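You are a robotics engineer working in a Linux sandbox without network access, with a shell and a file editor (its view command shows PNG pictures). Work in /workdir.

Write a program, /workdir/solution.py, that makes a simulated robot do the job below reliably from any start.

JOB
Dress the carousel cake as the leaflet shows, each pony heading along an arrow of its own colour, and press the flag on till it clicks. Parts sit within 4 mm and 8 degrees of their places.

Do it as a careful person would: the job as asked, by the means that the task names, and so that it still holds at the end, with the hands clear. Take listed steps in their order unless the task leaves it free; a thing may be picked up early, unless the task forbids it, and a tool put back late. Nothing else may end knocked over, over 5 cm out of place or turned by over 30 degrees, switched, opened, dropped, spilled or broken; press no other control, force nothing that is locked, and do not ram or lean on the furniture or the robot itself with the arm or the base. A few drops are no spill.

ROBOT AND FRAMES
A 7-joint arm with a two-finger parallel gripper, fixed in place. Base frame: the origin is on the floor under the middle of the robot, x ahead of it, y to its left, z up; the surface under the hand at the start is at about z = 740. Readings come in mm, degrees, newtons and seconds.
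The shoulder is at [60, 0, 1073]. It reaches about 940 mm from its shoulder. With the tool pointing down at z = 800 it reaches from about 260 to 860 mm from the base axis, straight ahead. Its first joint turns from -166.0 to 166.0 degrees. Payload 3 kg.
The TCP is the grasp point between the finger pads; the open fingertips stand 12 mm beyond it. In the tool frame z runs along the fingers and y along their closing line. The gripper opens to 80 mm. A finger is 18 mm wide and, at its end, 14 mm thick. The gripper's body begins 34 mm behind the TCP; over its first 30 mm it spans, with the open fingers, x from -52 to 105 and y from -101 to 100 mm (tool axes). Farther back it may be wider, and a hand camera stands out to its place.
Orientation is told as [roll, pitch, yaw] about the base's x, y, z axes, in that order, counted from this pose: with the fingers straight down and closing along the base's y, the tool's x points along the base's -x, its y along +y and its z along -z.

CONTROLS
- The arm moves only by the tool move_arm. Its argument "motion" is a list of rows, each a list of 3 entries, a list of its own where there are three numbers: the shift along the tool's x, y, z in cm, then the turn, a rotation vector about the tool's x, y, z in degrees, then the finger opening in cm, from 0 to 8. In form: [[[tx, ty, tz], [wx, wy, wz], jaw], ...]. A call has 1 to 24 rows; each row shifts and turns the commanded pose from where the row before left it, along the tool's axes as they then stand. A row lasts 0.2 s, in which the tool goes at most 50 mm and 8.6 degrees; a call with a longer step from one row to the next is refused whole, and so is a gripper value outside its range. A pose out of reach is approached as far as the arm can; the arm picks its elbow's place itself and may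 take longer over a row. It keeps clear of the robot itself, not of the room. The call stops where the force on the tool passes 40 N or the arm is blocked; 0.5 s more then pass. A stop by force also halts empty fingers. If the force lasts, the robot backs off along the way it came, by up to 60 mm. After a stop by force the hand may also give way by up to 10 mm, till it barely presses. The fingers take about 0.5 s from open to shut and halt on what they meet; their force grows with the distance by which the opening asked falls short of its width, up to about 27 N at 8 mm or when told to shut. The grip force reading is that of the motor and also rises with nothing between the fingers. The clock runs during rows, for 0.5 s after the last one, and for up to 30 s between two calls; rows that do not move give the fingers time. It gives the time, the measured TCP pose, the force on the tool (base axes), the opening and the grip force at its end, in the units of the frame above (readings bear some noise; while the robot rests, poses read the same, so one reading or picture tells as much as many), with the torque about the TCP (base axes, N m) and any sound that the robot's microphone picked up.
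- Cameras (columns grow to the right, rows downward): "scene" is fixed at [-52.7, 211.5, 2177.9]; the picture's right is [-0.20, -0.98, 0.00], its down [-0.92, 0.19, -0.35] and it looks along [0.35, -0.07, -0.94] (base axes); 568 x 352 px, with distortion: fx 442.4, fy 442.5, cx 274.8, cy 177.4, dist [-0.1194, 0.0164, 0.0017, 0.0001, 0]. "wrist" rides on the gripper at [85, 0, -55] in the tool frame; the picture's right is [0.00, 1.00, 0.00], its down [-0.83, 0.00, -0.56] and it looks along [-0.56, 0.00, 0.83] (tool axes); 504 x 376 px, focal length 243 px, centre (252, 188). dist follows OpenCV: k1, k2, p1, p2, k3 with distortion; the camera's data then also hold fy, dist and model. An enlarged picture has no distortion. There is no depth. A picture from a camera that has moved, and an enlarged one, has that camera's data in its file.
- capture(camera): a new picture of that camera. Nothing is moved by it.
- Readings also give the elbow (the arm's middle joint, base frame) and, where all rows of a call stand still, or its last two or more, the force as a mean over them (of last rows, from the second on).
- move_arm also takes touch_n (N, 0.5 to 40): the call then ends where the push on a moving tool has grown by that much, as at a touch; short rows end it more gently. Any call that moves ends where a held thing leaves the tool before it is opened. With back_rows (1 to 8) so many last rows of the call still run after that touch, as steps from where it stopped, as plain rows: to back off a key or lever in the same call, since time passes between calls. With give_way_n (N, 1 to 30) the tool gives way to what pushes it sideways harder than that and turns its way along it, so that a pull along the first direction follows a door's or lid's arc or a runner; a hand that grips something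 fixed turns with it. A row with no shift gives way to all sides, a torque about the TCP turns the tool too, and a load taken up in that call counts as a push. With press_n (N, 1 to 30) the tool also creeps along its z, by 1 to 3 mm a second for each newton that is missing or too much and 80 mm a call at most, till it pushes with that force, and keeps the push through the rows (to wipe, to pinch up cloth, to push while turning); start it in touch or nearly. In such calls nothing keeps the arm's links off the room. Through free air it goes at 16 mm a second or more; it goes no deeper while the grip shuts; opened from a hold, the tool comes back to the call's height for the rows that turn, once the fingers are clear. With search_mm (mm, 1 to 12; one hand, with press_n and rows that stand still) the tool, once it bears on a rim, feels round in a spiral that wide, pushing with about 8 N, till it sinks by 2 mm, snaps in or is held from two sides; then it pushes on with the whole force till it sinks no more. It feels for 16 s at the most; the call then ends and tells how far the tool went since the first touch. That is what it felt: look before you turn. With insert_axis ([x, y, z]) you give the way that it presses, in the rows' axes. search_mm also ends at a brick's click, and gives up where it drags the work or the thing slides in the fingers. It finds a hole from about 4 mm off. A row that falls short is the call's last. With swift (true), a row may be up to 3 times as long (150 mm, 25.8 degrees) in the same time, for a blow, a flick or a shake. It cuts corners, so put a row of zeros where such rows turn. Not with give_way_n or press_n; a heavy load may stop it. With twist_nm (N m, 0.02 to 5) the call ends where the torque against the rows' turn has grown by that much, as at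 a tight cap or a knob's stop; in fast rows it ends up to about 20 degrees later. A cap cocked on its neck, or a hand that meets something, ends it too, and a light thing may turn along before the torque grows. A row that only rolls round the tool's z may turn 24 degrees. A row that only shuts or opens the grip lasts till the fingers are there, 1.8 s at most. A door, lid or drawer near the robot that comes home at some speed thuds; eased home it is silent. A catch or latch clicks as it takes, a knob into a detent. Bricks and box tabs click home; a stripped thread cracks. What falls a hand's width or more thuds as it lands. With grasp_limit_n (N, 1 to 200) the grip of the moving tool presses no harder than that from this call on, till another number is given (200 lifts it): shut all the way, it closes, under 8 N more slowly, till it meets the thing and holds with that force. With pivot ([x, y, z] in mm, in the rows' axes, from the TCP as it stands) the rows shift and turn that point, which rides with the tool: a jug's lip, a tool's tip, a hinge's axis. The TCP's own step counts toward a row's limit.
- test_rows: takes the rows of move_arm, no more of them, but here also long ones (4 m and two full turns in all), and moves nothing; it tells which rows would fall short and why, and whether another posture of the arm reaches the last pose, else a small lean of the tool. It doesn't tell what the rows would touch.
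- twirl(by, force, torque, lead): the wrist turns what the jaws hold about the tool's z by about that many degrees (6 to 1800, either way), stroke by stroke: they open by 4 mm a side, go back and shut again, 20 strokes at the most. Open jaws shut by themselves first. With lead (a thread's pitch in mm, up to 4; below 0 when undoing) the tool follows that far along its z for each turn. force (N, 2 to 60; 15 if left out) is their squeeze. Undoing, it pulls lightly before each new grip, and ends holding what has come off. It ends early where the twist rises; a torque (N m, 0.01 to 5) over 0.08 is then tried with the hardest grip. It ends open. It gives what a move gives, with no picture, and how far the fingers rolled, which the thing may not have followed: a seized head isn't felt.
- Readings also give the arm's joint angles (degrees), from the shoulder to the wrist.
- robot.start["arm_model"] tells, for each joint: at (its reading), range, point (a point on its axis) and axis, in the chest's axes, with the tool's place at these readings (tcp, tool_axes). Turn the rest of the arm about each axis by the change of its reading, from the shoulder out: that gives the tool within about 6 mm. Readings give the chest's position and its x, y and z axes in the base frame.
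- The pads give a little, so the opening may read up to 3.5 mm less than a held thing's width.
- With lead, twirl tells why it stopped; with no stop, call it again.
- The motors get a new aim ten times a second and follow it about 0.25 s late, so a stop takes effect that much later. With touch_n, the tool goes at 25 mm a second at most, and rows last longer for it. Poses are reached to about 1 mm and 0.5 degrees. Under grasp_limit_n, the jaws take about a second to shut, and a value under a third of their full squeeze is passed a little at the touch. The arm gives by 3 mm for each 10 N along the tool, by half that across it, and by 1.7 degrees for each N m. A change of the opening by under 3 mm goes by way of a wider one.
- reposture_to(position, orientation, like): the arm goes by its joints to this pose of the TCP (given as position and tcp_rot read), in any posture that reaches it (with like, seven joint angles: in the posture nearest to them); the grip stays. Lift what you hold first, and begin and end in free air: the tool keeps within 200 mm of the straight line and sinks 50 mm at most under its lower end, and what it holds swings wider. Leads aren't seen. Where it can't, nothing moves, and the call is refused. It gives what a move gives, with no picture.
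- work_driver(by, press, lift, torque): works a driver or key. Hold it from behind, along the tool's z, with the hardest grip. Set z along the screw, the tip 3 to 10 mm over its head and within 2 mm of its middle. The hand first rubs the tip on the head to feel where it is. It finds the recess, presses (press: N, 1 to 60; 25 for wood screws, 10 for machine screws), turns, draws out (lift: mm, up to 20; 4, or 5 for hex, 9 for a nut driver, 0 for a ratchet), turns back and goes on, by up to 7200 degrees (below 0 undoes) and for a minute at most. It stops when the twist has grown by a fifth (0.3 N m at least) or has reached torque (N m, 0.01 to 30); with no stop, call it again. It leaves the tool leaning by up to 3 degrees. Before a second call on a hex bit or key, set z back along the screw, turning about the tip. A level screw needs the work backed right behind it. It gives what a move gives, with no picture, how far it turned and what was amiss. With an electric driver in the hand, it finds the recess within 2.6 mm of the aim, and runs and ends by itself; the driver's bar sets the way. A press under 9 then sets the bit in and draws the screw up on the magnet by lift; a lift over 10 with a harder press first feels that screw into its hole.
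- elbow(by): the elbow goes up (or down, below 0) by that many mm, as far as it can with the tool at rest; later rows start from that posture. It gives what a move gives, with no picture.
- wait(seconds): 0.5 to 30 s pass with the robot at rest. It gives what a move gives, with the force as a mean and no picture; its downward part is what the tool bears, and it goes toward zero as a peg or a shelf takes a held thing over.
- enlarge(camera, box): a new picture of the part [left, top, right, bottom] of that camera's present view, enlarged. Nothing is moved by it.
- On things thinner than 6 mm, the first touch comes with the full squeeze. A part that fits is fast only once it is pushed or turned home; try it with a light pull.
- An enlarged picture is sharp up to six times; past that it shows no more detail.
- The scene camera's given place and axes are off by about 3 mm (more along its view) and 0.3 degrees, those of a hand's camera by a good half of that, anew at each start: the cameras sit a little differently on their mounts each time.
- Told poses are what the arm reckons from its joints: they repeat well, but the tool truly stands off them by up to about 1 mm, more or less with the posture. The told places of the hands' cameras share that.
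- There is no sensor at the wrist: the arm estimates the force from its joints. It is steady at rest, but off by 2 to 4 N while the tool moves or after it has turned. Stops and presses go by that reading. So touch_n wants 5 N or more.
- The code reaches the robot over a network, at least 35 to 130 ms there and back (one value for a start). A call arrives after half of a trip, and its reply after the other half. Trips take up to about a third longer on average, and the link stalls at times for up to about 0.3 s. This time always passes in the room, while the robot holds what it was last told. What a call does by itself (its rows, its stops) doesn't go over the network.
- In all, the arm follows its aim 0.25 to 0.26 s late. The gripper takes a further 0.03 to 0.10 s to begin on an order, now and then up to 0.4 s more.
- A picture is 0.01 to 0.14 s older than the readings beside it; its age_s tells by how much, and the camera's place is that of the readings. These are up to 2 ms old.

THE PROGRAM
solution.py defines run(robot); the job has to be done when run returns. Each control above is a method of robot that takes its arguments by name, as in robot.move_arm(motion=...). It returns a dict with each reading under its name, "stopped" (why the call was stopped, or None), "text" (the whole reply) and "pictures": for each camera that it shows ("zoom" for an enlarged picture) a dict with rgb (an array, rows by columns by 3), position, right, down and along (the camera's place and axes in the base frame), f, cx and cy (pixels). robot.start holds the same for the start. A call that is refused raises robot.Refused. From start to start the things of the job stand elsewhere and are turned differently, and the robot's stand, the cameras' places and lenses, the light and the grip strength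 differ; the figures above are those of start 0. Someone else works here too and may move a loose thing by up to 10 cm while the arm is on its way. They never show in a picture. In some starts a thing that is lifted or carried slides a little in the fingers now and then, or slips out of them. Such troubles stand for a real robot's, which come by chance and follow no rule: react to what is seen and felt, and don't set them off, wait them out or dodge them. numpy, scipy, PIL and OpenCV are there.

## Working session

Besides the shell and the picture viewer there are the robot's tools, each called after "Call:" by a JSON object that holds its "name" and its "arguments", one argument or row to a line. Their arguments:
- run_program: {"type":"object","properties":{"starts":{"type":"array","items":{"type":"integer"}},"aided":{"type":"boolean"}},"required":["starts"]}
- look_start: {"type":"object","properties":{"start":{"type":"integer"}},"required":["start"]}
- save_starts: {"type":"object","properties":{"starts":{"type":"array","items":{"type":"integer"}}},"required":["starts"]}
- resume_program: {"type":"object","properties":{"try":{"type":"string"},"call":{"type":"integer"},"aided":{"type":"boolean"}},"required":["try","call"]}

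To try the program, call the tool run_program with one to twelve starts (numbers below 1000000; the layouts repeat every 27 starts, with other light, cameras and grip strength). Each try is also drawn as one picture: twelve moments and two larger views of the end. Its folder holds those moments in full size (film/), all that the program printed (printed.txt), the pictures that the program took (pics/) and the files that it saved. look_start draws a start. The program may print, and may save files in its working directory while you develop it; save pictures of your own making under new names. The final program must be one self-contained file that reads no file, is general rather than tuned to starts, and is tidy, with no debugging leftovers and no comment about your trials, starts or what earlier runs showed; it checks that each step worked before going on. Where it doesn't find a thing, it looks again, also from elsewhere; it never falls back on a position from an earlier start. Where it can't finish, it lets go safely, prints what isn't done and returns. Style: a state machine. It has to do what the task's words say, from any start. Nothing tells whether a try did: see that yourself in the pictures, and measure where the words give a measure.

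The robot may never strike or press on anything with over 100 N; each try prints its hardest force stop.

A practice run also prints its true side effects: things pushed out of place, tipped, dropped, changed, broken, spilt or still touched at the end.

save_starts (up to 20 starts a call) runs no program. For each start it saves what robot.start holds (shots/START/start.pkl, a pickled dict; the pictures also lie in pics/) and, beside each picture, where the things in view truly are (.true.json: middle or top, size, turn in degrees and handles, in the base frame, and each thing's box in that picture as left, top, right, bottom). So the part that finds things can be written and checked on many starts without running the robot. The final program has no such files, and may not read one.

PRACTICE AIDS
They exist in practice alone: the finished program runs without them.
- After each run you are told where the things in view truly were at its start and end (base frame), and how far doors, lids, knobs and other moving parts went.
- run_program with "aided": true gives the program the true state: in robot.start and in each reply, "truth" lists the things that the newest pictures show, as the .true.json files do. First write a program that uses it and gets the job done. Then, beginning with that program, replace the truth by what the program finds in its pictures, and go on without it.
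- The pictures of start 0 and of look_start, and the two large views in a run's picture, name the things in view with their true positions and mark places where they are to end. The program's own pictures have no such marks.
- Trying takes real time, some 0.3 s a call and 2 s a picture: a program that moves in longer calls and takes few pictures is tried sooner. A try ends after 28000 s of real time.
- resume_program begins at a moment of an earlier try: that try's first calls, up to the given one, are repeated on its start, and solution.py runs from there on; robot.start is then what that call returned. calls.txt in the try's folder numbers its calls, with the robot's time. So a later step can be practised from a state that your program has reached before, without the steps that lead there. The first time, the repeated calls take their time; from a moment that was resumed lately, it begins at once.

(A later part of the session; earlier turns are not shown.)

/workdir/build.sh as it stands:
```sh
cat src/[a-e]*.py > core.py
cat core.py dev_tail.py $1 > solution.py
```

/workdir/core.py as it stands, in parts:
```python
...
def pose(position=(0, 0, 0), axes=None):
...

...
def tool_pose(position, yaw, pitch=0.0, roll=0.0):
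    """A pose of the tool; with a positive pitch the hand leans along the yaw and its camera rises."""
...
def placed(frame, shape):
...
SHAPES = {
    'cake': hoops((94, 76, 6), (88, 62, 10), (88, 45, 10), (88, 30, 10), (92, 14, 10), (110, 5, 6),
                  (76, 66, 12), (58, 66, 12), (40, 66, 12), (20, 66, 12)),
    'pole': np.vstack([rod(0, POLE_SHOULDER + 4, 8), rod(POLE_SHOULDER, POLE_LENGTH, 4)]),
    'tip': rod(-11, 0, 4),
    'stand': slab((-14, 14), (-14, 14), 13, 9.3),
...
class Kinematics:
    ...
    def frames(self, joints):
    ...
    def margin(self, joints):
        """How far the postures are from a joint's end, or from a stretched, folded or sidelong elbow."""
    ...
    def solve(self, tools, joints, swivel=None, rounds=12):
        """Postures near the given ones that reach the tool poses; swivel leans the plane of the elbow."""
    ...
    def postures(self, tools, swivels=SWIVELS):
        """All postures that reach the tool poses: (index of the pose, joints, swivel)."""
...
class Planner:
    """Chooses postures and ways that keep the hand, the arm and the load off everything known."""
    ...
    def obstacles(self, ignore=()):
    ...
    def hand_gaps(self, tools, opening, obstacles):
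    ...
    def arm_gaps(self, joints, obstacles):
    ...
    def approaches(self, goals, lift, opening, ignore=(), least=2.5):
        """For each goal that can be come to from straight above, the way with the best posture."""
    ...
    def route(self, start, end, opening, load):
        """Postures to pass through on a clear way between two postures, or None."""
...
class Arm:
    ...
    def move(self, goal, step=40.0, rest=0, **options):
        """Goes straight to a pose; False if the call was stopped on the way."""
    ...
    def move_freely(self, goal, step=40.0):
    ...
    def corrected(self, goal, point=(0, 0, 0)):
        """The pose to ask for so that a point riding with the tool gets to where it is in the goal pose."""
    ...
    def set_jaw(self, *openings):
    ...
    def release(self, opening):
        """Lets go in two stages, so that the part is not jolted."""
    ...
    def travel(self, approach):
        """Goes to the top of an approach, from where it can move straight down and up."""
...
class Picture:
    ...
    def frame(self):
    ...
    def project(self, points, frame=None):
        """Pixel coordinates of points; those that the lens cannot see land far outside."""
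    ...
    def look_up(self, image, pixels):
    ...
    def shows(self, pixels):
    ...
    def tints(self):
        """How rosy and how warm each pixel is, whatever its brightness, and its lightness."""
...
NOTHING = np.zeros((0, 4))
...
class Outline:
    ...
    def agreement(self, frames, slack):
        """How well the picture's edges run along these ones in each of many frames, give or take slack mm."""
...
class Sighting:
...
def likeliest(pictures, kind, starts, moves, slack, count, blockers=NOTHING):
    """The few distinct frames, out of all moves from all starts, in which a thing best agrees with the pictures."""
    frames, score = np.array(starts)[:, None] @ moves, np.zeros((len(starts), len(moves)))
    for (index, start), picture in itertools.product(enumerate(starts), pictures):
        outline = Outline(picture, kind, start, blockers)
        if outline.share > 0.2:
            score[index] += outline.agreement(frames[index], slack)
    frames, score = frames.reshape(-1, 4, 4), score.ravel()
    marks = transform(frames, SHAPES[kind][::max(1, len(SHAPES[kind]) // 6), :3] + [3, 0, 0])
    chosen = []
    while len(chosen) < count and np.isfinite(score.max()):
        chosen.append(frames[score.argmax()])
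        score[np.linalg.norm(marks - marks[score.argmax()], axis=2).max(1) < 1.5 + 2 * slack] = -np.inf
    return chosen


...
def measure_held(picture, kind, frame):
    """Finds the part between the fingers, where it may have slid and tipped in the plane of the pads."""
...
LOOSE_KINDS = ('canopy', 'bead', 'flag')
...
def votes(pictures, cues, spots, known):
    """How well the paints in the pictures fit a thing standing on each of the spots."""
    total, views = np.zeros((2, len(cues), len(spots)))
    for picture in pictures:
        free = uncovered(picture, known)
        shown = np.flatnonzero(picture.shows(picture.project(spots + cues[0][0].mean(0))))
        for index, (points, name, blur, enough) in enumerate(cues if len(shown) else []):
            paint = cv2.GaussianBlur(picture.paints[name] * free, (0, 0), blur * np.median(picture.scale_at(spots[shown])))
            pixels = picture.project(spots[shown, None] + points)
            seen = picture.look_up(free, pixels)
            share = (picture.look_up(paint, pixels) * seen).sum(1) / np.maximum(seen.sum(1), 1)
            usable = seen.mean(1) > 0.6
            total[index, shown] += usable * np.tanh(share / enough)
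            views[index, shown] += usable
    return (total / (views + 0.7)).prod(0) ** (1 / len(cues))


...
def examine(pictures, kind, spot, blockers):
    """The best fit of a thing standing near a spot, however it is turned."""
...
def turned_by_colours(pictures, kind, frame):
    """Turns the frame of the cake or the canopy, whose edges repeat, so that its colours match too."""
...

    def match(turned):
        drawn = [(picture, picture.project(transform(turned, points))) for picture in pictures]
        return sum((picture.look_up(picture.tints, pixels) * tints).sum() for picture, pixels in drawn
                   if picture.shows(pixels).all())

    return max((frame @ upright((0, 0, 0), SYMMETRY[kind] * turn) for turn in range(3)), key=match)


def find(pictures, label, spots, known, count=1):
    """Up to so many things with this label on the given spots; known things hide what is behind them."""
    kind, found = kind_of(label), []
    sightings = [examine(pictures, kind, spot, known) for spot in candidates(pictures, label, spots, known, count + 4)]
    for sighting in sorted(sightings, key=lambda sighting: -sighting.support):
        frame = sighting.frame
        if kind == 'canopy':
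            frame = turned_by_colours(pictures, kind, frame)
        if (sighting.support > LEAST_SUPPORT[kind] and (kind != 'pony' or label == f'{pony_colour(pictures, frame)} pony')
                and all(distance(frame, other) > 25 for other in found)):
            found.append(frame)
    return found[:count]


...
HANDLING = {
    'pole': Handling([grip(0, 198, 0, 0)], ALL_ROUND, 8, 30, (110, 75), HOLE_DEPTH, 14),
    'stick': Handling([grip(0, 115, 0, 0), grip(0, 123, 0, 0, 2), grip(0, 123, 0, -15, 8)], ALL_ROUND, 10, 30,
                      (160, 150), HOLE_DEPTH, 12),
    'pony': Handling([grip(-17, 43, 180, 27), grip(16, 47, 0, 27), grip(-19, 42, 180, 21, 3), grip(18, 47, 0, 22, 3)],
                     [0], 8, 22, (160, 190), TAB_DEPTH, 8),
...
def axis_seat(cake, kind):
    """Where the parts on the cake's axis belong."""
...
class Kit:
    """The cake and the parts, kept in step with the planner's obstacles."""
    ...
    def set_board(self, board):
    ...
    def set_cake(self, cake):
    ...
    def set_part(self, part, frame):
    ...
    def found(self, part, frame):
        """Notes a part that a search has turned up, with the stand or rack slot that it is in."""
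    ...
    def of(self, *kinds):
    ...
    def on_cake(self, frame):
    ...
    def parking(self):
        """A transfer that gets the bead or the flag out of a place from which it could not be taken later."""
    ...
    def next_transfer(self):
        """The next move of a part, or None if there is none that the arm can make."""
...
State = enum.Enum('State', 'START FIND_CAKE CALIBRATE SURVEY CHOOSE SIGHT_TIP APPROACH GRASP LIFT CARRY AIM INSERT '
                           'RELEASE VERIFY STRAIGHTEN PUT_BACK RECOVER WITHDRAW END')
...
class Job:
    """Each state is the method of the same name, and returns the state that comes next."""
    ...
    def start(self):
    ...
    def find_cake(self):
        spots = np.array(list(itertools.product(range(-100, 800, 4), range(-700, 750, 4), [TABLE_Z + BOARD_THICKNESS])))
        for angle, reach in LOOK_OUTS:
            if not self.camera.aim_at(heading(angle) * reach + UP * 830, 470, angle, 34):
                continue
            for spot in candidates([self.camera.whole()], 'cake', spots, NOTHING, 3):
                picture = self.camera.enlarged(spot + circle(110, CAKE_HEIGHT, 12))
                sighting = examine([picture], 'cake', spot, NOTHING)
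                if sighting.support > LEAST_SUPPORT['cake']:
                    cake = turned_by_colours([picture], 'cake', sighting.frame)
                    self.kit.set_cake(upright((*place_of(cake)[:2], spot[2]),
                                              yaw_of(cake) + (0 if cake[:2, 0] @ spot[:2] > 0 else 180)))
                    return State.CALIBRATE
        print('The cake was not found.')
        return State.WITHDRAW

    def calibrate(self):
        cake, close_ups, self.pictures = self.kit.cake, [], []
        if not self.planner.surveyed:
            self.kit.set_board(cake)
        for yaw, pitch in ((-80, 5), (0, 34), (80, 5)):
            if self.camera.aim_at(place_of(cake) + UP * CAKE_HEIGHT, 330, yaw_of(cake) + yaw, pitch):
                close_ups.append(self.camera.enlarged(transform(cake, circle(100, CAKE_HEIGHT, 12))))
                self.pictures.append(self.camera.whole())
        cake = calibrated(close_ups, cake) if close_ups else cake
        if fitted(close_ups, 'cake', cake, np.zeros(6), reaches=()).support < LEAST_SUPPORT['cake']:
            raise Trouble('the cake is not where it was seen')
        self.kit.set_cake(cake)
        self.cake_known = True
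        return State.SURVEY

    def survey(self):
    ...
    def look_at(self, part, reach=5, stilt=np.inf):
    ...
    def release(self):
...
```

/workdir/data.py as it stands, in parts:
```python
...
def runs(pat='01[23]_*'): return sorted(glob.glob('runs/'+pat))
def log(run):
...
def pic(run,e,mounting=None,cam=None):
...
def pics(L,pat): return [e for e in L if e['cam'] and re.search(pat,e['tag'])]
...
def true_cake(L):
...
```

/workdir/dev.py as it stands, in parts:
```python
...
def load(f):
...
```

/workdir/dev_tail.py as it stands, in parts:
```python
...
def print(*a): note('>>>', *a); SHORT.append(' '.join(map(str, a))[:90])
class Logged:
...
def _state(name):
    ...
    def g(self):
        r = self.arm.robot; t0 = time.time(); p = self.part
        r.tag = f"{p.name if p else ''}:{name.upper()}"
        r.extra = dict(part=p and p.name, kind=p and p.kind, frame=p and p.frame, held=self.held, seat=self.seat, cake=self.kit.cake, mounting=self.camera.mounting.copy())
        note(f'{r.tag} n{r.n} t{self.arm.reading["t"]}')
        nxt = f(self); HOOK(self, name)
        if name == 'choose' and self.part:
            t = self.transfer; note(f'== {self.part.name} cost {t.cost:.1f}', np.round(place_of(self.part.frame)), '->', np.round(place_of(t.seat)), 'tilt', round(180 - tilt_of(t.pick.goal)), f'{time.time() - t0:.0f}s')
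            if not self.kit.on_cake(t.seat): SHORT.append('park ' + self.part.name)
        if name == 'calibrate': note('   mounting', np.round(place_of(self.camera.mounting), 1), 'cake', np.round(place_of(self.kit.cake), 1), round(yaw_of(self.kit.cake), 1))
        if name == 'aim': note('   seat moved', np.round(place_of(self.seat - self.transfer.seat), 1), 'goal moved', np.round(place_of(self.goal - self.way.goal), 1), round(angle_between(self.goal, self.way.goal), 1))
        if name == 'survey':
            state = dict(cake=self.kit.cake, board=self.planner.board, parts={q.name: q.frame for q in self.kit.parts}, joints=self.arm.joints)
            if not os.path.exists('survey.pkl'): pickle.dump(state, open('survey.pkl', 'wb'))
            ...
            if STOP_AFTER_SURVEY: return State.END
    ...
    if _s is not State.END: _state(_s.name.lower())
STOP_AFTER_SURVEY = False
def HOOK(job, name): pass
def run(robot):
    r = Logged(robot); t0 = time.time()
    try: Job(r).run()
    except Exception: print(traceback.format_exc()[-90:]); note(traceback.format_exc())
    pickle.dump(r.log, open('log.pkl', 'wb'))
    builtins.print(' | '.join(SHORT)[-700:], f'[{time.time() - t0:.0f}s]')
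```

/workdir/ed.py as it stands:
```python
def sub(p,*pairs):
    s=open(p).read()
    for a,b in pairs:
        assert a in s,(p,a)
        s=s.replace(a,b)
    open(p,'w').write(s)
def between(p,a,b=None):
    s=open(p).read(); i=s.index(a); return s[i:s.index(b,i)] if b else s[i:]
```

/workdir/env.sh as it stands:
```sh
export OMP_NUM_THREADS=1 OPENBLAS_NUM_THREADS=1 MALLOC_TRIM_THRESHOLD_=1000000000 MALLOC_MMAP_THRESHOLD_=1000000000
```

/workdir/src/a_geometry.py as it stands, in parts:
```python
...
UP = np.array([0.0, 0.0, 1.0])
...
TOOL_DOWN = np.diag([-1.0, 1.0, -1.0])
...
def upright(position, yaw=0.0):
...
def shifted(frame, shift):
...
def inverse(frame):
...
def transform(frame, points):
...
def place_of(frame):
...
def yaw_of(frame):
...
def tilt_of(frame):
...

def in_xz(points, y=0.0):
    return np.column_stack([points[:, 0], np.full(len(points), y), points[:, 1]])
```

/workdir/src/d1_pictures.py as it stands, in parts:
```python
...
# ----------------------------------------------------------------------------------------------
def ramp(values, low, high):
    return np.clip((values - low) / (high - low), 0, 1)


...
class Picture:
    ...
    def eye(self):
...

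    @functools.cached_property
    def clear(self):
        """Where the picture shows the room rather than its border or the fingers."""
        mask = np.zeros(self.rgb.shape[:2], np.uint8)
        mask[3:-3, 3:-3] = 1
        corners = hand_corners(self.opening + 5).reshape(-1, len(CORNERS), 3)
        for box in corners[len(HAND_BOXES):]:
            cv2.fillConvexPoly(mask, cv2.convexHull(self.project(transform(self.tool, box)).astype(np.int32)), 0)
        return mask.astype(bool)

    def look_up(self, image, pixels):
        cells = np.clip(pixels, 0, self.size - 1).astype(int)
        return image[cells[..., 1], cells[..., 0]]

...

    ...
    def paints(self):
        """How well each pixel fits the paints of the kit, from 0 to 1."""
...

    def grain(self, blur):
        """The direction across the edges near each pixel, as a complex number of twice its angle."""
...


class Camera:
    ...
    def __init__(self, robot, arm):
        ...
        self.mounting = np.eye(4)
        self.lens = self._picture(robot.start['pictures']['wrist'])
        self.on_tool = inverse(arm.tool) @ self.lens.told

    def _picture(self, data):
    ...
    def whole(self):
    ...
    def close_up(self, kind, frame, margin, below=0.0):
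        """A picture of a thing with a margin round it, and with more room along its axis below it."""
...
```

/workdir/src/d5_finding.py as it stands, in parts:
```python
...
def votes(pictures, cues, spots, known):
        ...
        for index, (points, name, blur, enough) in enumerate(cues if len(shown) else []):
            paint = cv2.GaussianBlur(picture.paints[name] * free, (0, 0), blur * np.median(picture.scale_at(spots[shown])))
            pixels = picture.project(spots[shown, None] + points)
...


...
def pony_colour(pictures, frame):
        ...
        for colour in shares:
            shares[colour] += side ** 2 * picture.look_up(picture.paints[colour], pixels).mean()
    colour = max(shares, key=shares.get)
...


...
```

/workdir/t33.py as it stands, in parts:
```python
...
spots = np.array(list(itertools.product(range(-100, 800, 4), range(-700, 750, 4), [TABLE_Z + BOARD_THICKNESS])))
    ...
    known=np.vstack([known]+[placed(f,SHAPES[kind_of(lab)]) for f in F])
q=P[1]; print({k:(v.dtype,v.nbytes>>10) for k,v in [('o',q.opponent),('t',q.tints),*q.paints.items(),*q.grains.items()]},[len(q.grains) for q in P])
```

```bash
cd /workdir && . ./env.sh; python - <<'E'
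from ed import *
sub('src/d3_fitting.py',
("""            score[index] += outline.agreement(frames[index], slack)
""","""            score[index] += np.concatenate([outline.agreement(batch, slack) for batch in batches(frames[index], 200)])
"""))
sub('src/a_geometry.py',("def in_xz(","""def batches(rows, size):
    return np.array_split(rows, 1 + len(rows) // size)


def in_xz("""))
sub('src/d5_finding.py',
("""    def match(turned):
        drawn = [(picture, picture.project(transform(turned, points))) for picture in pictures]
        return sum((picture.look_up(picture.tints, pixels) * tints).sum() for picture, pixels in drawn
                   if picture.shows(pixels).all())
""","""    def match(turned):
        total = 0.0
        for picture in pictures:
            pixels = picture.project(transform(turned, points))
            shown = picture.shows(pixels)
            if shown.any():
                seen = picture.look_up(picture.tints, pixels[shown])
                total += ((seen - seen.mean(0)) * tints[shown]).sum()
        return total
"""),
("""            pixels = picture.project(spots[shown, None] + points)
            seen = picture.look_up(free, pixels)
            share = (picture.look_up(paint, pixels) * seen).sum(1) / np.maximum(seen.sum(1), 1)
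            usable = seen.mean(1) > 0.6
            total[index, shown] += usable * np.tanh(share / enough)
            views[index, shown] += usable
""","""            for rows in batches(shown, 2000):
                pixels = picture.project(spots[rows, None] + points)
                seen = picture.look_up(free, pixels)
                share = (picture.look_up(paint, pixels) * seen).sum(1) / np.maximum(seen.sum(1), 1)
                usable = seen.mean(1) > 0.6
                total[index, rows] += usable * np.tanh(share / enough)
                views[index, rows] += usable
"""))
sub('src/e3_job.py',
("""                    cake = turned_by_colours([picture], 'cake', sighting.frame)
                    self.kit.set_cake(upright((*place_of(cake)[:2], spot[2]),
                                              yaw_of(cake) + (0 if cake[:2, 0] @ spot[:2] > 0 else 180)))
""","""                    cake = shifted(sighting.frame, UP * (spot[2] - sighting.frame[2, 3]))
                    self.kit.set_cake(facing_away([picture], cake))
"""),
("""        self.kit.set_cake(cake)
        self.cake_known = True
""","""        self.kit.set_cake(facing_away(close_ups, cake))
        if not self.planner.surveyed:
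            self.kit.set_board(self.kit.cake)
        self.cake_known = True
"""))
sub('src/d5_finding.py',("def find(pictures",'''def facing_away(pictures, cake):
    """The cake's frame with its x through a blue arrow, the one that is farther from the robot."""
    cake = turned_by_colours(pictures, 'cake', cake)
    return cake if cake[:2, 0] @ cake[:2, 3] > 0 else cake @ upright((0, 0, 0), 180)


def find(pictures'''))
E
sh build.sh; python t33.py; python - <<'E'
from data import *
for r in runs('0[12][15]_*'):
    if not os.path.exists(r+'/log.pkl'): continue
    L=log(r); e=pics(L,'FIND_CAKE')[-1]; c=pics(L,'CALIBRATE')[0]['extra']['cake']
    print(r, [round(float(yaw_of(facing_away([pic(r,e)],c@upright((0,0,0),a))))) for a in (0,60,120)], round(float(yaw_of(facing_away([pic(r,x) for x in pics(L,'CALIBRATE') if x['call']=='enlarge'],c)))))
E
python - <<'E'
import json,glob,numpy as np,pickle
from core import *
for s in range(27):
    T={}
    for f in glob.glob(f'shots/{s}/pics/*.true.json'):
        for t in json.load(open(f))['things']: T[t['name']]=t
    c=T['iced cake']; F=upright((*c['centre'][:2],752),c['yaw']+90)
    o=[f"{s:2d} cake {c['centre'][:2]} psi {c['yaw']+90}"]
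    for k in ('striped canopy','wooden bead','pennant flag'):
        if k in T: o.append(k.split()[1]+str(np.round(transform(inverse(F),np.array([T[k]['centre']]))[0,:2]).astype(int)))
    print(*o)
E
```

```text
import 93
(376, 504, 3)
[ 464.38318677  226.40364732 1062.1080895 ]
0.593418662037127 [ 1.5570065  -1.06258222  0.01709578] 1.0165495872497559 126
[array([348., 456., 752.]), array([256.,  72., 752.]), array([688., 264., 752.])] 134
canopy 1 4.6 315
pole 1 1.8 340
stick 6 4.0 360
blue pony 2 12.7 375
bead 1 1.1 376
flag 1 4.2 382
{'o': (dtype('float32'), 2220), 't': (dtype('float32'), 2220), 'pink': (dtype('float32'), 740), 'yellow': (dtype('float32'), 740), 'blue': (dtype('float32'), 740), 'white': (dtype('float32'), 740), 'green': (dtype('float32'), 740), 'dark': (dtype('float32'), 740), 1.953125: (dtype('complex64'), 1480), 1.5625: (dtype('complex64'), 1480), 1.25: (dtype('complex64'), 1480), 1.0: (dtype('complex64'), 1480)} [1, 4, 1, 2, 1, 1, 0, 3, 2, 2, 0, 3, 0, 2, 0, 1, 1, 2, 2, 2, 0, 0, 1]
 0 cake [415.0, 125.0] psi 0.0 canopy[   4 -360] bead[ -11 -210]
 1 cake [515.0, 175.0] psi 0.0 canopy[  30 -330] bead[163  -1]
 2 cake [415.0, 325.0] psi 0.0 canopy[  17 -381] bead[ -31 -213]
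 3 cake [415.0, 175.0] psi 0.0 canopy[  -9 -351] bead[ 126 -211]
 4 cake [417.0, -382.0] psi -45.0 canopy[ -13 -403] bead[174  58]
 5 cake [515.0, 225.0] psi 0.0 canopy[ -27 -390] bead[-132 -213]
 6 cake [465.0, 225.0] psi 0.0 canopy[  10 -376] bead[ -98 -141]
 7 cake [465.0, 175.0] psi 0.0 canopy[  17 -378] bead[-135 -240]
 8 cake [505.0, 217.0] psi 0.0 canopy[ -52 -365] bead[-143 -208]
 9 cake [311.0, 417.0] psi 45.0 canopy[  44 -311] bead[ -78 -264]
10 cake [347.0, 452.0] psi 45.0 canopy[ -30 -373] bead[173  63]
11 cake [565.0, 25.0] psi 0.0 canopy[ -44 -314] bead[-129 -147]
12 cake [311.0, 488.0] psi 45.0 canopy[  30 -330] bead[-110 -275]
13 cake [273.0, 376.0] psi 45.0 canopy[ -56 -368] bead[  11 -204]
14 cake [565.0, 75.0] psi 0.0 canopy[ -37 -404] bead[   8 -156]
15 cake [276.0, 453.0] psi 45.0 canopy[  22 -381] bead[  11 -148]
16 cake [318.0, 337.0] psi 45.0 canopy[   6 -378] bead[168  93]
17 cake [276.0, 382.0] psi 45.0 canopy[  30 -330] bead[-143 -215]
18 cake [276.0, 523.0] psi 45.0 canopy[  30 -330] bead[-110 -209]
19 cake [347.0, 523.0] psi 45.0 canopy[ -18 -356] bead[ 124 -159]
20 cake [415.0, 175.0] psi 0.0 canopy[  40 -356] bead[166 -21]
21 cake [347.0, 452.0] psi 45.0 canopy[   1 -408] bead[  21 -163]
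22 cake [515.0, 175.0] psi 0.0 canopy[  30 -330] bead[-123 -260]
23 cake [382.0, 488.0] psi 45.0 canopy[   5 -405] bead[ -69 -169]
24 cake [347.0, 523.0] psi 45.0 canopy[  30 -330] bead[ -52 -188]
25 cake [415.0, 125.0] psi 0.0 canopy[   6 -384] bead[   0 -152]
26 cake [515.0, 175.0] psi 0.0 canopy[ -51 -351] bead[ -39 -199]Traceback (most recent call last):
  File "<stdin>", line 4, in <module>
IndexError: list index out of range
```

```bash
cd /workdir && . ./env.sh; python - <<'E'
from ed import *
sub('src/d1_pictures.py',(between('src/d1_pictures.py',"    @functools.cached_property\n    def tints","    def grain"),
'''    @functools.cached_property
    def tints(self):
        """How rosy and how warm each pixel is, whatever its brightness, and how much lighter than its surroundings."""
        mix = np.array([(1, -2, 1), (1, 0, -1), (0, 1, 0)], np.float32)
        tints = np.log(cv2.GaussianBlur(self.rgb.astype(np.float32), (0, 0), 0.6) + 6) @ mix.T
        tints[..., 2] -= cv2.GaussianBlur(tints[..., 2].copy(), (0, 0), 0.025 * self.focal[0])
        return tints

    def paint(self, name):
        """How well each pixel fits one of the kit's paints, from 0 to 1."""
        return np.prod([ramp(self.tints @ np.float32(mix), low, high) for mix, low, high in PAINTS[name]], 0)

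'''),
("def ramp(",'''# Each paint as conditions on a pixel's tints: (mix of the tints, value that does not fit, value that fits fully).
ROSY, WARM, LIGHT = np.eye(3)
COOL = [(WARM, 0.6, 0.3), (ROSY, 0.4, 0.25), (ROSY, -0.4, -0.25)]
PAINTS = {'pink': [(ROSY, 0.2, 0.5)], 'yellow': [(ROSY, -0.42, -0.65), (WARM, 1.1, 1.45)], 'blue': COOL,
          'white': COOL + [(LIGHT, -0.2, -0.05)], 'green': [(ROSY + WARM, -0.2, -0.5), (ROSY, -0.2, -0.45)],
          'dark': [(LIGHT, -0.1, -0.3)]}


def ramp('''))
sub('src/d5_finding.py',("picture.paints[name]","picture.paint(name)"),("picture.paints[colour]","picture.paint(colour)"))
sub('t33.py',("*q.paints.items(),",""))
E
sh build.sh; python t33.py | cut -c1-120; python - <<'E'
from data import *
for r in runs('021_*')+runs('015_*'):
    S=pickle.load(open(r+'/survey.pkl','rb')); o=''
    for k in ('canopy','bead','flag'):
        f=S['parts'][k]
        if f is not None: g=inverse(S['cake'])@f; o+=f' {k} {np.round(place_of(g))} {yaw_of(g):.0f}'
    if not os.path.exists(r+'/log.pkl'): print(r,o); continue
    L=log(r); e=pics(L,'FIND_CAKE')[-1]; c=pics(L,'CALIBRATE')[0]['extra']['cake']
    print(r[5:], [round(float(yaw_of(facing_away([pic(r,e)],c@upright((0,0,0),a))))) for a in (0,60,120)], round(float(yaw_of(facing_away([pic(r,x) for x in pics(L,'CALIBRATE') if x['call']=='enlarge'],c)))),o)
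for r in runs('013_*'):
    L=pickle.load(open(r+'/log.pkl','rb')); c=true_cake(L)
    for e in L:
        t=[t for t in e['reply'].get('truth',[]) if 'flag' in t['name']]
        if t: print(r[5:], np.round(transform(inverse(c),np.array([t[0]['centre']]))), round(t[0]['yaw']-yaw_of(c))); break
E
```

```text
import 93
(376, 504, 3)
[ 464.38318677  226.40364732 1062.1080895 ]
0.593418662037127 [ 1.5570065  -1.06258222  0.01709578] 0.9941325187683105 126
[array([348., 456., 752.]), array([256.,  72., 752.]), array([688., 264., 752.])] 132
canopy 1 4.1 214
pole 1 1.7 243
stick 6 4.0 264
blue pony 2 12.7 281
bead 1 1.1 281
flag 1 4.1 281
{'o': (dtype('float32'), 2220), 't': (dtype('float32'), 2220), 1.953125: (dtype('complex64'), 1480), 1.5625: (dtype('com
021_start30 [0, 0, 0] 0  canopy [  -9. -351.    0.] 12 bead [ 127. -211.    0.] -0 flag [-110. -144.    0.] -100
021_start31 [-45, -45, -45] -45  bead [ 137. -123.  -12.] -15
runs/021_start33  canopy [   9. -377.   -0.] -5 bead [ -99. -141.   -0.] -0 flag [   6. -209.    0.] -140
021_start37 [45, 45, 45] 45  canopy [ -30. -374.    0.] -51 bead [173.  63. -12.] -45 flag [-147. -109.    1.] 88
021_start45 [45, 45, 45] 45  bead [ 126. -198.    0.] 15
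021_start46 [45, 45, 45] 45  flag [ 124. -101.    1.] 24
021_start47 [0, 0, 0] 0  canopy [  40. -356.    0.] -4 bead [166. -21. -12.] -0 flag [-112. -265.   -0.] -57
021_start48 [45, 45, 45] 45  canopy [   0. -409.    0.] -30 bead [  21. -164.   -0.] -45 flag [-137. -258.    0.] 28
021_start52 [0, 0, 0] 0  canopy [   5. -384.   -0.] -2 bead [  -1. -151.   -0.] -0 flag [ -46. -167.    0.] 169
021_start54 [0, 0, 0] 0  canopy [   4. -360.    1.] 16 bead [ -11. -210.    0.] 0 flag [ -95. -159.    0.] 143
021_start55 [0, 0, 0] 0  canopy [  30. -330.   -0.] 30 bead [163.  -1. -12.] 0 flag [-133. -247.    1.] -122
021_start56 [0, 0, 0] 0  canopy [  16. -380.    1.] 5 bead [ -32. -213.    0.] -0 flag [-129. -142.   -0.] -87
015_start0 [0, 0, 0] 0  canopy [   3. -359.    1.] 16 bead [ -12. -210.    0.] -0 flag [ -95. -159.    1.] 143
015_start5 [0, 0, 0] 0  canopy [ -26. -389.    0.] -10 bead [-132. -212.    0.] -0 flag [ -64. -202.    1.] -9
013_start10 [[-147.  -93.   34.]] 88
013_start21 [[-123. -250.   34.]] 28
013_start25 [[ -60. -164.   34.]] 168
```

```bash
cd /workdir && . ./env.sh; cat > simplan.py <<'E'
from core import *
import pickle,json,glob,sys,time
START=pickle.load(open('shots/0/start.pkl','rb'))
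def layout(s):
    T=[t for f in ('scene',) for t in json.load(open(f'shots/{s}/pics/000_{f}.true.json'))['things']]
    c=[t for t in T if t['name']=='iced cake'][0]; cake=upright((*c['centre'][:2],752),c['yaw']+90)
    T0=json.load(open('shots/0/pics/000_scene.true.json'))['things']; c0=upright((415,125,752),0); P=[]
    for t in T0:
        lab=[l for l in ('pink pony','blue pony','yellow pony','stick','pole') if l in t['name']]
        if lab: P.append((lab[0],cake@inverse(c0)@upright((*t['centre'][:2],752),t['yaw'])))
    return cake,P
def build(cake,board,P):
    pl=Planner(START); kit=Kit(pl); kit.set_board(board); kit.set_cake(cake); pl.surveyed=True
    for lab,f in P: kit.found([p for p in kit.lost if p.label==lab][0],f)
    return kit
def from_survey(r):
    S=pickle.load(open(r+'/survey.pkl','rb'))
    return build(S['cake'],S['board'],[(n.rstrip('0123456789 '),f) for n,f in S['parts'].items()])
def random_kit(seed):
    g=np.random.default_rng(seed); cake,P=layout(seed%27)
    can=np.array([g.uniform(-56,44),g.uniform(-410,-310),0]); 
    def spot(others):
        while True:
            p=np.array([g.uniform(-147,130),g.uniform(-280,-100),0.])
            if g.random()<.15: p=np.array([g.uniform(160,175),g.uniform(-25,95),-12.])
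            if np.hypot(*p[:2])>148 and np.linalg.norm(p-can)>110 and np.abs(p[:2]-(87,-182)).max()>38 and all(np.hypot(p[0]-x,p[1]+182)>19 for x in (-9,-89)) and all(np.linalg.norm(p-o)>44 for o in others): return p
    b=spot([]); f=spot([b])
    P+=[('canopy',cake@upright(can,g.uniform(0,360))),('bead',cake@upright(b)),('flag',cake@upright(f,g.uniform(0,360)))]
    return build(cake,cake@pose((-3.7,-1,0)),P)
def describe(kit): return ' '.join(f"{p.name}{np.round(place_of(inverse(kit.cake)@p.frame))[:2].astype(int)}"+(f'/{yaw_of(inverse(kit.cake)@p.frame):.0f}' if p.kind=='flag' else '') for p in kit.of('bead','flag'))
def simulate(kit,quick=True):
    pl=kit.planner; K=pl.kinematics; out=[describe(kit),'|']; ok=True
    q=pl.approaches([tool_pose(place_of(kit.cake)+UP*400,yaw_of(kit.cake))],0,80)[0].hover
    for n in range(40):
        if kit.step is None: break
        if quick and kit.tidied and kit.step in ('pony','stick'):
            for i,p in enumerate(kit.of(kit.step)): kit.set_part(p,(pony_seat if p.kind=='pony' else stick_seat)(kit.cake,i)); p.seated=True
            continue
        if quick and kit.step=='pony':
            t=kit.parking()
            if t is None: kit.tidied=True; continue
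        else: t=kit.next_transfer()
        if t is None: out.append(f'NONE {kit.step}'); ok=False; break
        p=t.part; h=HANDLING[p.kind]; r0=True
        if p.kind in LOOSE_KINDS and kit.on_cake(t.seat): r0=pl.route(q,t.place.hover,h.opening,None); q=t.place.hover
        r1=pl.route(q,t.pick.hover,h.opening,None); del pl.things[p.name]
        r2=pl.route(t.pick.hover,t.place.hover,h.width,placed(inverse(t.pick.goal)@p.frame,SHAPES[p.kind]))
        q=t.place.hover; kit.set_part(p,t.seat); p.seated=kit.on_cake(t.seat)
        if p.kind=='pole': kit.tidied=False
        good=bool(r0 and r1 and r2); ok&=good
        if p.kind not in ('stick','pony') or not p.seated or not good or t.cost>20: out.append(f"{'' if p.seated else 'park-'}{p.kind}:{t.cost:.0f}"+('' if good else f'!ROUTE{int(bool(r0))}{int(bool(r1))}{int(bool(r2))}'))
    return ok,' '.join(out)
if __name__=='__main__':
    quick=sys.argv[1]=='q'
    for a in sys.argv[2:]:
        t=time.time(); kit=random_kit(int(a)) if a.isdigit() else from_survey('runs/'+a)
        ok,s=simulate(kit,quick); print('ok  ' if ok else 'FAIL',a,s,f'{time.time()-t:.0f}s',flush=True)
E
python simplan.py q 021_start30 021_start52 021_start33 & python simplan.py q $(seq 0 9); wait
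```

```text
FAIL 021_start30 bead[ 127 -211] flag[-110 -144]/-100 | pole:1 canopy:2 bead:6 NONE flag 15s
ok   0 bead[-136 -277] flag[171  -4]/-165 | park-flag:9 pole:1 canopy:2 bead:9 flag:5 25s
FAIL 1 bead[-107 -109] flag[166  -1]/-90 | park-bead:9 pole:0 canopy:1 bead:2 NONE flag 5s
ok   2 bead[  79 -263] flag[164  54]/54 | pole:0 canopy:6 bead:1 flag:8 5s
ok   3 bead[166  32] flag[ -28 -174]/102 | park-bead:3 pole:1 canopy:3 bead:1 flag:9 6s
ok   4 bead[ 123 -265] flag[ -15 -203]/133 | pole:0 canopy:1 bead:3 flag:4 4s
FAIL 021_start52 bead[  -1 -151] flag[ -46 -167]/169 | pole:1 canopy:2 NONE bead 35s
ok   5 bead[166  24] flag[-134 -271]/84 | park-bead:2 pole:0 canopy:1 bead:2 flag:9 7s
ok   021_start33 bead[ -99 -141] flag[   6 -209]/-140 | park-bead:12 pole:0 canopy:1 bead:8 flag:3 6s
ok   6 bead[ -45 -213] flag[  28 -159]/44 | pole:0 canopy:1 bead:4 flag:12 5s
ok   7 bead[ -70 -234] flag[-135 -274]/-30 | pole:0 canopy:1 bead:5 flag:7 5s
ok   8 bead[ -59 -138] flag[ -39 -201]/172 | park-bead:14 pole:0 canopy:1 bead:1 flag:9 6s
FAIL 9 bead[ 107 -125] flag[-140 -201]/2 | pole:0 canopy:1 NONE bead 3s
```

```bash
cd /workdir && . ./env.sh; cat > why.py <<'E'
from simplan import *
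def why(kit,name,grips=None):
    pl=kit.planner; p=[q for q in kit.parts if q.name==name][0]; h=HANDLING[p.kind]; ob=pl.obstacles([name]); K=pl.kinematics
    rows=[]
    for gi,(g,_) in enumerate(grips or h.grips):
        for sp in h.spins:
            goal=p.frame@upright((0,0,0),sp)@g
            hg=pl.hand_gaps(np.array([shifted(goal,UP*r) for r in (0,20,50,100)]),h.opening,ob).min()
            if hg<-3: continue
            w,j,s=K.postures(goal[None]); top=K.solve(np.repeat(shifted(goal,UP*h.lifts[0])[None],len(j),0),j)[0] if len(j) else j
            e=Rotation.from_matrix(goal[:3,:3]@TOOL_DOWN).as_euler('xyz',degrees=True)
            rows.append(f"g{gi} z{g[2,3]:.0f} p{e[1]:.0f} y{e[2]:.0f} hand {hg:.0f} n{len(j)}"+(f" marg {K.margin(j).max():.0f}/{K.margin(top).max():.0f} arm {pl.arm_gaps(j,ob).max():.0f}" if len(j) else ''))
    print(name,np.round(place_of(p.frame))); print('\n'.join(rows[:24]))
if __name__=='__main__':
    a=sys.argv[1]; kit=random_kit(int(a)) if a.isdigit() else from_survey('runs/'+a)
    if len(sys.argv)>3: kit.set_part(kit.of('pole')[0],axis_seat(kit.cake,'pole'))
    why(kit,sys.argv[2])
E
python why.py 021_start30 flag; python why.py 1 flag p; python why.py 9 bead p
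```

```text
flag [306.  32. 752.]
g0 z40 p0 y-99 hand 4 n4 marg 16/-27 arm 124
g1 z40 p15 y-99 hand 29 n1 marg 13/-29 arm 33
g3 z40 p30 y-99 hand 32 n0
g5 z40 p0 y-79 hand 7 n4 marg 16/-27 arm 124
g6 z40 p15 y-79 hand 16 n0
g8 z40 p30 y-79 hand 26 n1 marg 5/-4 arm 80
g10 z40 p0 y-119 hand 4 n4 marg 16/-27 arm 124
g11 z40 p15 y-119 hand 23 n2 marg 9/-13 arm 103
g13 z40 p30 y-119 hand 25 n1 marg 5/-34 arm 85
g15 z40 p0 y81 hand 27 n4 marg 16/-27 arm 124
g16 z40 p15 y81 hand 19 n0
g17 z40 p-15 y81 hand 29 n0
g18 z40 p30 y81 hand 4 n4 marg 7/1 arm 79
g19 z40 p-30 y81 hand 25 n0
g20 z40 p0 y101 hand 7 n3 marg 16/-27 arm 124
g22 z40 p-15 y101 hand 16 n0
g24 z40 p-30 y101 hand 23 n1 marg 5/-4 arm 80
g25 z40 p0 y61 hand 22 n4 marg 16/-27 arm 124
g26 z40 p15 y61 hand 15 n1 marg 4/-36 arm 122
g27 z40 p-15 y61 hand 23 n2 marg 9/-13 arm 103
g28 z40 p30 y61 hand -1 n7 marg 9/9 arm 140
g29 z40 p-30 y61 hand 25 n1 marg 5/-34 arm 85
flag [681. 174. 740.]

bead [475. 404. 752.]
g0 z16 p0 y180 hand 1 n7 marg 55/52 arm 47
g1 z16 p15 y45 hand -2 n7 marg 59/65 arm 41
g1 z16 p15 y-0 hand -1 n7 marg 61/62 arm 60
g1 z16 p15 y15 hand -3 n7 marg 60/64 arm 56
g1 z16 p15 y30 hand -3 n7 marg 60/65 arm 49
g3 z16 p30 y45 hand -2 n7 marg 51/60 arm 5
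```

```bash
cd /workdir && . ./env.sh; grep -n "CHOOSE" runs/021_start54/out.txt | head -3; python - <<'E'
from ed import *
sub('dev_tail.py',
("        nxt = f(self); HOOK(self, name)\n","""        if name == 'choose':
            STATES[r.n] = pickle.dumps(dict(cake=self.kit.cake, board=self.planner.board, things=self.planner.things, mounting=self.camera.mounting, slots=self.kit.rack_slots, tidied=self.kit.tidied, parts={q.name: (q.frame, q.seated) for q in self.kit.parts}))
            pickle.dump(STATES, open('states.pkl', 'wb'))
        nxt = f(self); nxt = HOOK(self, name) or nxt
"""),
("STOP_AFTER_SURVEY = False\n","""STOP_AFTER_SURVEY = False
STATES = {}
def restore(job, run, n):
    run = '/workdir/runs/' + run; kit = job.kit
    if os.path.exists(run + '/states.pkl'):
        S = pickle.loads(pickle.load(open(run + '/states.pkl', 'rb'))[n])
        kit.cake, job.planner.board, job.planner.things, kit.rack_slots, kit.tidied = S['cake'], S['board'], S['things'], S['slots'], S['tidied']
        for q in kit.parts: q.frame, q.seated = S['parts'][q.name]
        job.camera.mounting[:] = S['mounting']
    else:
        S = pickle.load(open(run + '/survey.pkl', 'rb')); kit.set_board(S['board']); kit.set_cake(S['cake'])
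        for q in kit.parts: kit.found(q, S['parts'][q.name])
        job.camera.mounting[:] = pickle.load(open(run + '/log.pkl', 'rb'))[-1]['extra']['mounting']
    job.planner.surveyed = job.cake_known = True
def resume_at(run, n):
    def start(self):
        restore(self, run, n); return State.CHOOSE
    Job.start = start
"""),
("builtins.print(' | '.join(SHORT)[-700:], f'[{time.time() - t0:.0f}s]')","import resource; builtins.print(' | '.join(SHORT)[-500:], f'[{time.time() - t0:.0f}s {resource.getrusage(0).ru_maxrss >> 10}MB]')"))
sub('src/d1_pictures.py',("self.lens = self._picture(robot.start['pictures']['wrist'])","self.lens = self.whole()"))
E
cat > x1.py <<'E'

def run(robot):
    r = Logged(robot); job = Job(r); restore(job, '021_start54', 0); kit, arm, pl = job.kit, job.arm, job.planner
    flag = kit.of('flag')[0]
    def truth():
        t = [t for t in robot.capture(camera='wrist')['truth'] if 'flag' in t['name']]
        return t and (t[0]['centre'], t[0]['yaw'], t[0]['tilt'])
    for z, yaws, pen in ((72.5, (90, 270), 0), (72.5, (50, 230), 0), (71, (80, 260), 0), (74, (90, 270), 0), (53, (0, 180), 0), (53, (45, 225), 0), (53, (-45, 135), 0), (53, (60, 240), 0)):
        ways = pl.approaches([flag.frame @ tool_pose((0, 0, z), y) for y in yaws], 70, 36, ['flag'], -1)
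        if not ways: builtins.print(z, yaws, 'no way'); continue
        arm.set_jaw(36); arm.travel(ways[0]); arm.move_freely(shifted(ways[0].goal, UP * 45))
        s = job.look_at(flag); goal = s.frame @ inverse(flag.frame) @ ways[0].goal; kit.set_part(flag, s.frame); a = truth()
        arm.move(arm.corrected(shifted(goal, UP * 14)), 20, touch_n=10); arm.move(arm.corrected(goal), 5, touch_n=10)
        arm.set_jaw(0); op = arm.opening; held = inverse(arm.tool) @ flag.frame
        arm.move(shifted(goal, UP * 50), 10); arm.move(shifted(goal, UP * 50 + (40, 0, 0)) @ upright((0,0,0), 20), 40); arm.move(shifted(goal, UP * 50), 40); b = truth()
        f = arm.tool @ held; m = measure_held(job.camera.close_up('flag', f, 14, 15), 'flag', f)
        arm.move(arm.corrected(shifted(goal, UP * .3)), 5); arm.release(36); arm.move(shifted(goal, UP * 45), 15); c = truth()
        builtins.print(z, yaws, 'op', op, a, b, c, 'held %.2f' % m.support)
        kit.set_part(flag, upright(place_of(flag.frame), c[1])); kit.set_part(flag, job.look_at(flag, 8).frame)
E
sh build.sh x1.py
```

```text
25::CHOOSE n33 t33.0
49:flag:CHOOSE n54 t99.4
75:pole:CHOOSE n77 t133.2
```

Call:
{"name": "resume_program", "arguments": {
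  "try": "021_start54",
  "call": 54,
  "aided": true
}}

```text
start 54: the program ran to its end; ended at 99 s after 1 calls; force stops 0; side effects: none; picture: runs/022_start54/film.png
truly, at the start (base frame, mm): iced cake middle [415.0, 125.0, 791.0], turned -90.0 degrees; pink pony biscuit middle [330.0, 510.0, 782.0], turned -90.0 degrees; blue pony biscuit middle [410.0, 423.0, 782.0], turned -90.0 degrees; yellow pony biscuit middle [490.0, 510.0, 782.0], turned 90.0 degrees; pink pony biscuit middle [490.0, 423.0, 782.0], turned 90.0 degrees; blue pony biscuit middle [410.0, 510.0, 782.0], turned -90.0 degrees; yellow pony biscuit middle [330.0, 423.0, 782.0], turned -90.0 degrees; candy stick middle [330.0, 350.0, 819.0], turned -90.0 degrees; candy stick middle [410.0, 350.0, 819.0], turned -90.0 degrees; candy stick middle [490.0, 350.0, 819.0], turned -90.0 degrees; candy stick middle [330.0, 295.0, 819.0], turned -90.0 degrees; candy stick middle [410.0, 295.0, 819.0], turned -90.0 degrees; candy stick middle [490.0, 295.0, 819.0], turned -90.0 degrees; centre pole middle [502.0, -57.0, 863.0], turned -90.0 degrees; striped canopy middle [419.0, -235.0, 788.0], turned 76.0 degrees; wooden bead middle [404.0, -85.0, 762.0], turned 99.0 degrees
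truly, at the end (base frame, mm): iced cake middle [415.0, 125.0, 791.0], turned -90.0 degrees; pink pony biscuit middle [330.0, 510.0, 782.0], turned -90.0 degrees; blue pony biscuit middle [410.0, 423.0, 782.0], turned -90.0 degrees; yellow pony biscuit middle [490.0, 510.0, 782.0], turned 90.0 degrees; pink pony biscuit middle [490.0, 423.0, 782.0], turned 90.0 degrees; blue pony biscuit middle [410.0, 510.0, 782.0], turned -90.0 degrees; yellow pony biscuit middle [330.0, 423.0, 782.0], turned -90.0 degrees; candy stick middle [330.0, 350.0, 819.0], turned -90.0 degrees; candy stick middle [410.0, 350.0, 819.0], turned -90.0 degrees; candy stick middle [490.0, 350.0, 819.0], turned -90.0 degrees; candy stick middle [330.0, 295.0, 819.0], turned -90.0 degrees; candy stick middle [410.0, 295.0, 819.0], turned -90.0 degrees; candy stick middle [490.0, 295.0, 819.0], turned -90.0 degrees; centre pole middle [502.0, -57.0, 863.0], turned -90.0 degrees; striped canopy middle [419.0, -235.0, 788.0], turned 76.0 degrees; wooden bead middle [404.0, -85.0, 762.0], turned 99.0 degrees
72.5 (90, 270) no way
72.5 (50, 230) no way
71 (80, 260) no way
74 (90, 270) no way
53 (0, 180) no way
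53 (45, 225) no way
53 (-45, 135) no way
53 (60, 240) no way
```

```bash
cd /workdir && . ./env.sh; grep -n "CHOOSE" runs/015_start5/out.txt | head -2; sed -i 's/021_start54/015_start5/' x1.py; sh build.sh x1.py
```

```text
25::CHOOSE n34 t36.7
52:pole:CHOOSE n57 t129.6
```

Call:
{"name": "resume_program", "arguments": {
  "try": "015_start5",
  "call": 57,
  "aided": true
}}

```text
start 5: the program crashed; ended at 154 s after 20 calls; force stops 0; side effects: none; picture: runs/023_start5/film.png
truly, at the start (base frame, mm): iced cake middle [515.0, 225.0, 791.0], turned -90.0 degrees; pink pony biscuit middle [430.0, 610.0, 782.0], turned -90.0 degrees; blue pony biscuit middle [510.0, 523.0, 782.0], turned -90.0 degrees; yellow pony biscuit middle [590.0, 610.0, 782.0], turned 90.0 degrees; pink pony biscuit middle [590.0, 523.0, 782.0], turned 90.0 degrees; blue pony biscuit middle [510.0, 610.0, 782.0], turned -90.0 degrees; yellow pony biscuit middle [430.0, 523.0, 782.0], turned -90.0 degrees; candy stick middle [430.0, 450.0, 819.0], turned -90.0 degrees; candy stick middle [510.0, 450.0, 819.0], turned -90.0 degrees; candy stick middle [590.0, 450.0, 819.0], turned -90.0 degrees; candy stick middle [430.0, 395.0, 819.0], turned -90.0 degrees; candy stick middle [510.0, 395.0, 819.0], turned -90.0 degrees; candy stick middle [590.0, 395.0, 819.0], turned -90.0 degrees; centre pole middle [602.0, 43.0, 863.0], turned -90.0 degrees; striped canopy middle [488.0, -165.0, 788.0], turned 170.0 degrees; wooden bead middle [383.0, 12.0, 762.0], turned 152.0 degrees
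truly, at the end (base frame, mm): iced cake middle [515.0, 225.0, 791.0], turned -90.0 degrees; pink pony biscuit middle [430.0, 610.0, 782.0], turned -90.0 degrees; blue pony biscuit middle [510.0, 523.0, 782.0], turned -90.0 degrees; yellow pony biscuit middle [590.0, 610.0, 782.0], turned 90.0 degrees; pink pony biscuit middle [590.0, 523.0, 782.0], turned 90.0 degrees; blue pony biscuit middle [510.0, 610.0, 782.0], turned -90.0 degrees; yellow pony biscuit middle [430.0, 523.0, 782.0], turned -90.0 degrees; candy stick middle [430.0, 450.0, 819.0], turned -90.0 degrees; candy stick middle [510.0, 450.0, 819.0], turned -90.0 degrees; candy stick middle [590.0, 450.0, 819.0], turned -90.0 degrees; candy stick middle [430.0, 395.0, 819.0], turned -90.0 degrees; candy stick middle [510.0, 395.0, 819.0], turned -90.0 degrees; candy stick middle [590.0, 395.0, 819.0], turned -90.0 degrees; centre pole middle [515.0, 225.0, 915.0], turned -60.0 degrees; striped canopy middle [488.0, -165.0, 788.0], turned 170.0 degrees; wooden bead middle [383.0, 12.0, 762.0], turned 151.0 degrees
72.5 (90, 270) op 4.2 [] [] [] held 0.69
Traceback (most recent call last):
  File "solution.py", line 2067, in run
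    kit.set_part(flag, upright(place_of(flag.frame), c[1])); kit.set_part(flag, job.look_at(flag, 8).frame)
                                                     ~^^^
IndexError: list index out of range
```

```bash
cd /workdir && . ./env.sh; python - <<'E'
from ed import *
sub('x1.py',("        kit.set_part(flag, upright(place_of(flag.frame), c[1])); kit.set_part(flag, job.look_at(flag, 8).frame)\n",
"""        s = examine([job.camera.close_up('flag', flag.frame, 40)], 'flag', place_of(flag.frame), NOTHING)
        builtins.print('   tilt in hand %.1f' % tilt_of(m.frame), np.round(place_of(m.frame - f), 1), 'after %.2f' % s.support, np.round(place_of(s.frame - flag.frame), 1), round(yaw_of(inverse(flag.frame) @ s.frame)))
        kit.set_part(flag, s.frame)
"""),("builtins.print(z, yaws, 'op', op, a, b, c, 'held %.2f' % m.support)","builtins.print(z, yaws, 'op', op, b, 'held %.2f' % m.support, end='')"))
E
sh build.sh x1.py
```

```text
(no output)
```

Call:
{"name": "resume_program", "arguments": {
  "try": "015_start5",
  "call": 34,
  "aided": true
}}

```text
start 5: the program ran to its end; ended at 210 s after 152 calls; force stops 0; side effects: carousel flag is still touched; picture: runs/024_start5/film.png
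truly, at the start (base frame, mm): iced cake middle [515.0, 225.0, 791.0], turned -90.0 degrees; pink pony biscuit middle [430.0, 610.0, 782.0], turned -90.0 degrees; blue pony biscuit middle [510.0, 523.0, 782.0], turned -90.0 degrees; yellow pony biscuit middle [590.0, 610.0, 782.0], turned 90.0 degrees; pink pony biscuit middle [590.0, 523.0, 782.0], turned 90.0 degrees; blue pony biscuit middle [510.0, 610.0, 782.0], turned -90.0 degrees; yellow pony biscuit middle [430.0, 523.0, 782.0], turned -90.0 degrees; candy stick middle [430.0, 450.0, 819.0], turned -90.0 degrees; candy stick middle [510.0, 450.0, 819.0], turned -90.0 degrees; candy stick middle [590.0, 450.0, 819.0], turned -90.0 degrees; candy stick middle [430.0, 395.0, 819.0], turned -90.0 degrees; candy stick middle [510.0, 395.0, 819.0], turned -90.0 degrees; candy stick middle [590.0, 395.0, 819.0], turned -90.0 degrees; centre pole middle [602.0, 43.0, 863.0], turned -90.0 degrees; striped canopy middle [488.0, -165.0, 788.0], turned 170.0 degrees; wooden bead middle [383.0, 12.0, 762.0], turned 152.0 degrees
truly, at the end (base frame, mm): iced cake middle [515.0, 225.0, 791.0], turned -90.0 degrees; pink pony biscuit middle [430.0, 610.0, 782.0], turned -90.0 degrees; blue pony biscuit middle [510.0, 523.0, 782.0], turned -90.0 degrees; yellow pony biscuit middle [590.0, 610.0, 782.0], turned 90.0 degrees; pink pony biscuit middle [590.0, 523.0, 782.0], turned 90.0 degrees; blue pony biscuit middle [510.0, 610.0, 782.0], turned -90.0 degrees; yellow pony biscuit middle [430.0, 523.0, 782.0], turned -90.0 degrees; candy stick middle [430.0, 450.0, 819.0], turned -90.0 degrees; candy stick middle [510.0, 450.0, 819.0], turned -90.0 degrees; candy stick middle [590.0, 450.0, 819.0], turned -90.0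 degrees; candy stick middle [430.0, 395.0, 819.0], turned -90.0 degrees; candy stick middle [510.0, 395.0, 819.0], turned -90.0 degrees; candy stick middle [590.0, 395.0, 819.0], turned -90.0 degrees; centre pole middle [602.0, 43.0, 863.0], turned -90.0 degrees; striped canopy middle [488.0, -165.0, 788.0], turned 170.0 degrees; wooden bead middle [383.0, 12.0, 762.0], turned 151.0 degrees
72.5 (90, 270) op 4.2 [] held 0.70   tilt in hand 0.3 [-0.  -0.1 -1.1] after 0.59 [ 0.   0.1 -0.1] 0
72.5 (50, 230) op 4.6 [] held 0.68   tilt in hand 1.0 [ 0.7  0.6 -0.8] after 0.64 [-0.2  0.1 -0.4] 1
71 (80, 260) op 4.6 [] held 0.42   tilt in hand 1.1 [-4.5  0.2  1.9] after 0.61 [-6.7  1.8 -0.2] 2
74 (90, 270) op 4.2 [] held 0.70   tilt in hand 1.0 [-2.8 -0.2  0.6] after 0.66 [-1.6  1.1 -0.4] 0
53 (0, 180) op 3.4 [] held 0.63   tilt in hand 0.2 [0.6 1.  0.2] after 0.72 [-0.3  0.3 -0. ] 0
53 (45, 225) op 3.6 [] held 0.62   tilt in hand 1.8 [1.4 2.9 1.2] after 0.66 [ 1.3  3.1 -0.2] 35
53 (-45, 135) op 3.6 [] held 0.61   tilt in hand 1.8 [ 4.5 -0.2  1.6] after 0.67 [ 6.2 -0.3 -0.2] -58
53 (60, 240) op 4.6 [] held 0.55   tilt in hand 3.5 [-1.4  1.5  0.9] after 0.19 [ 7.5 -8.5 -0. ] 45
```

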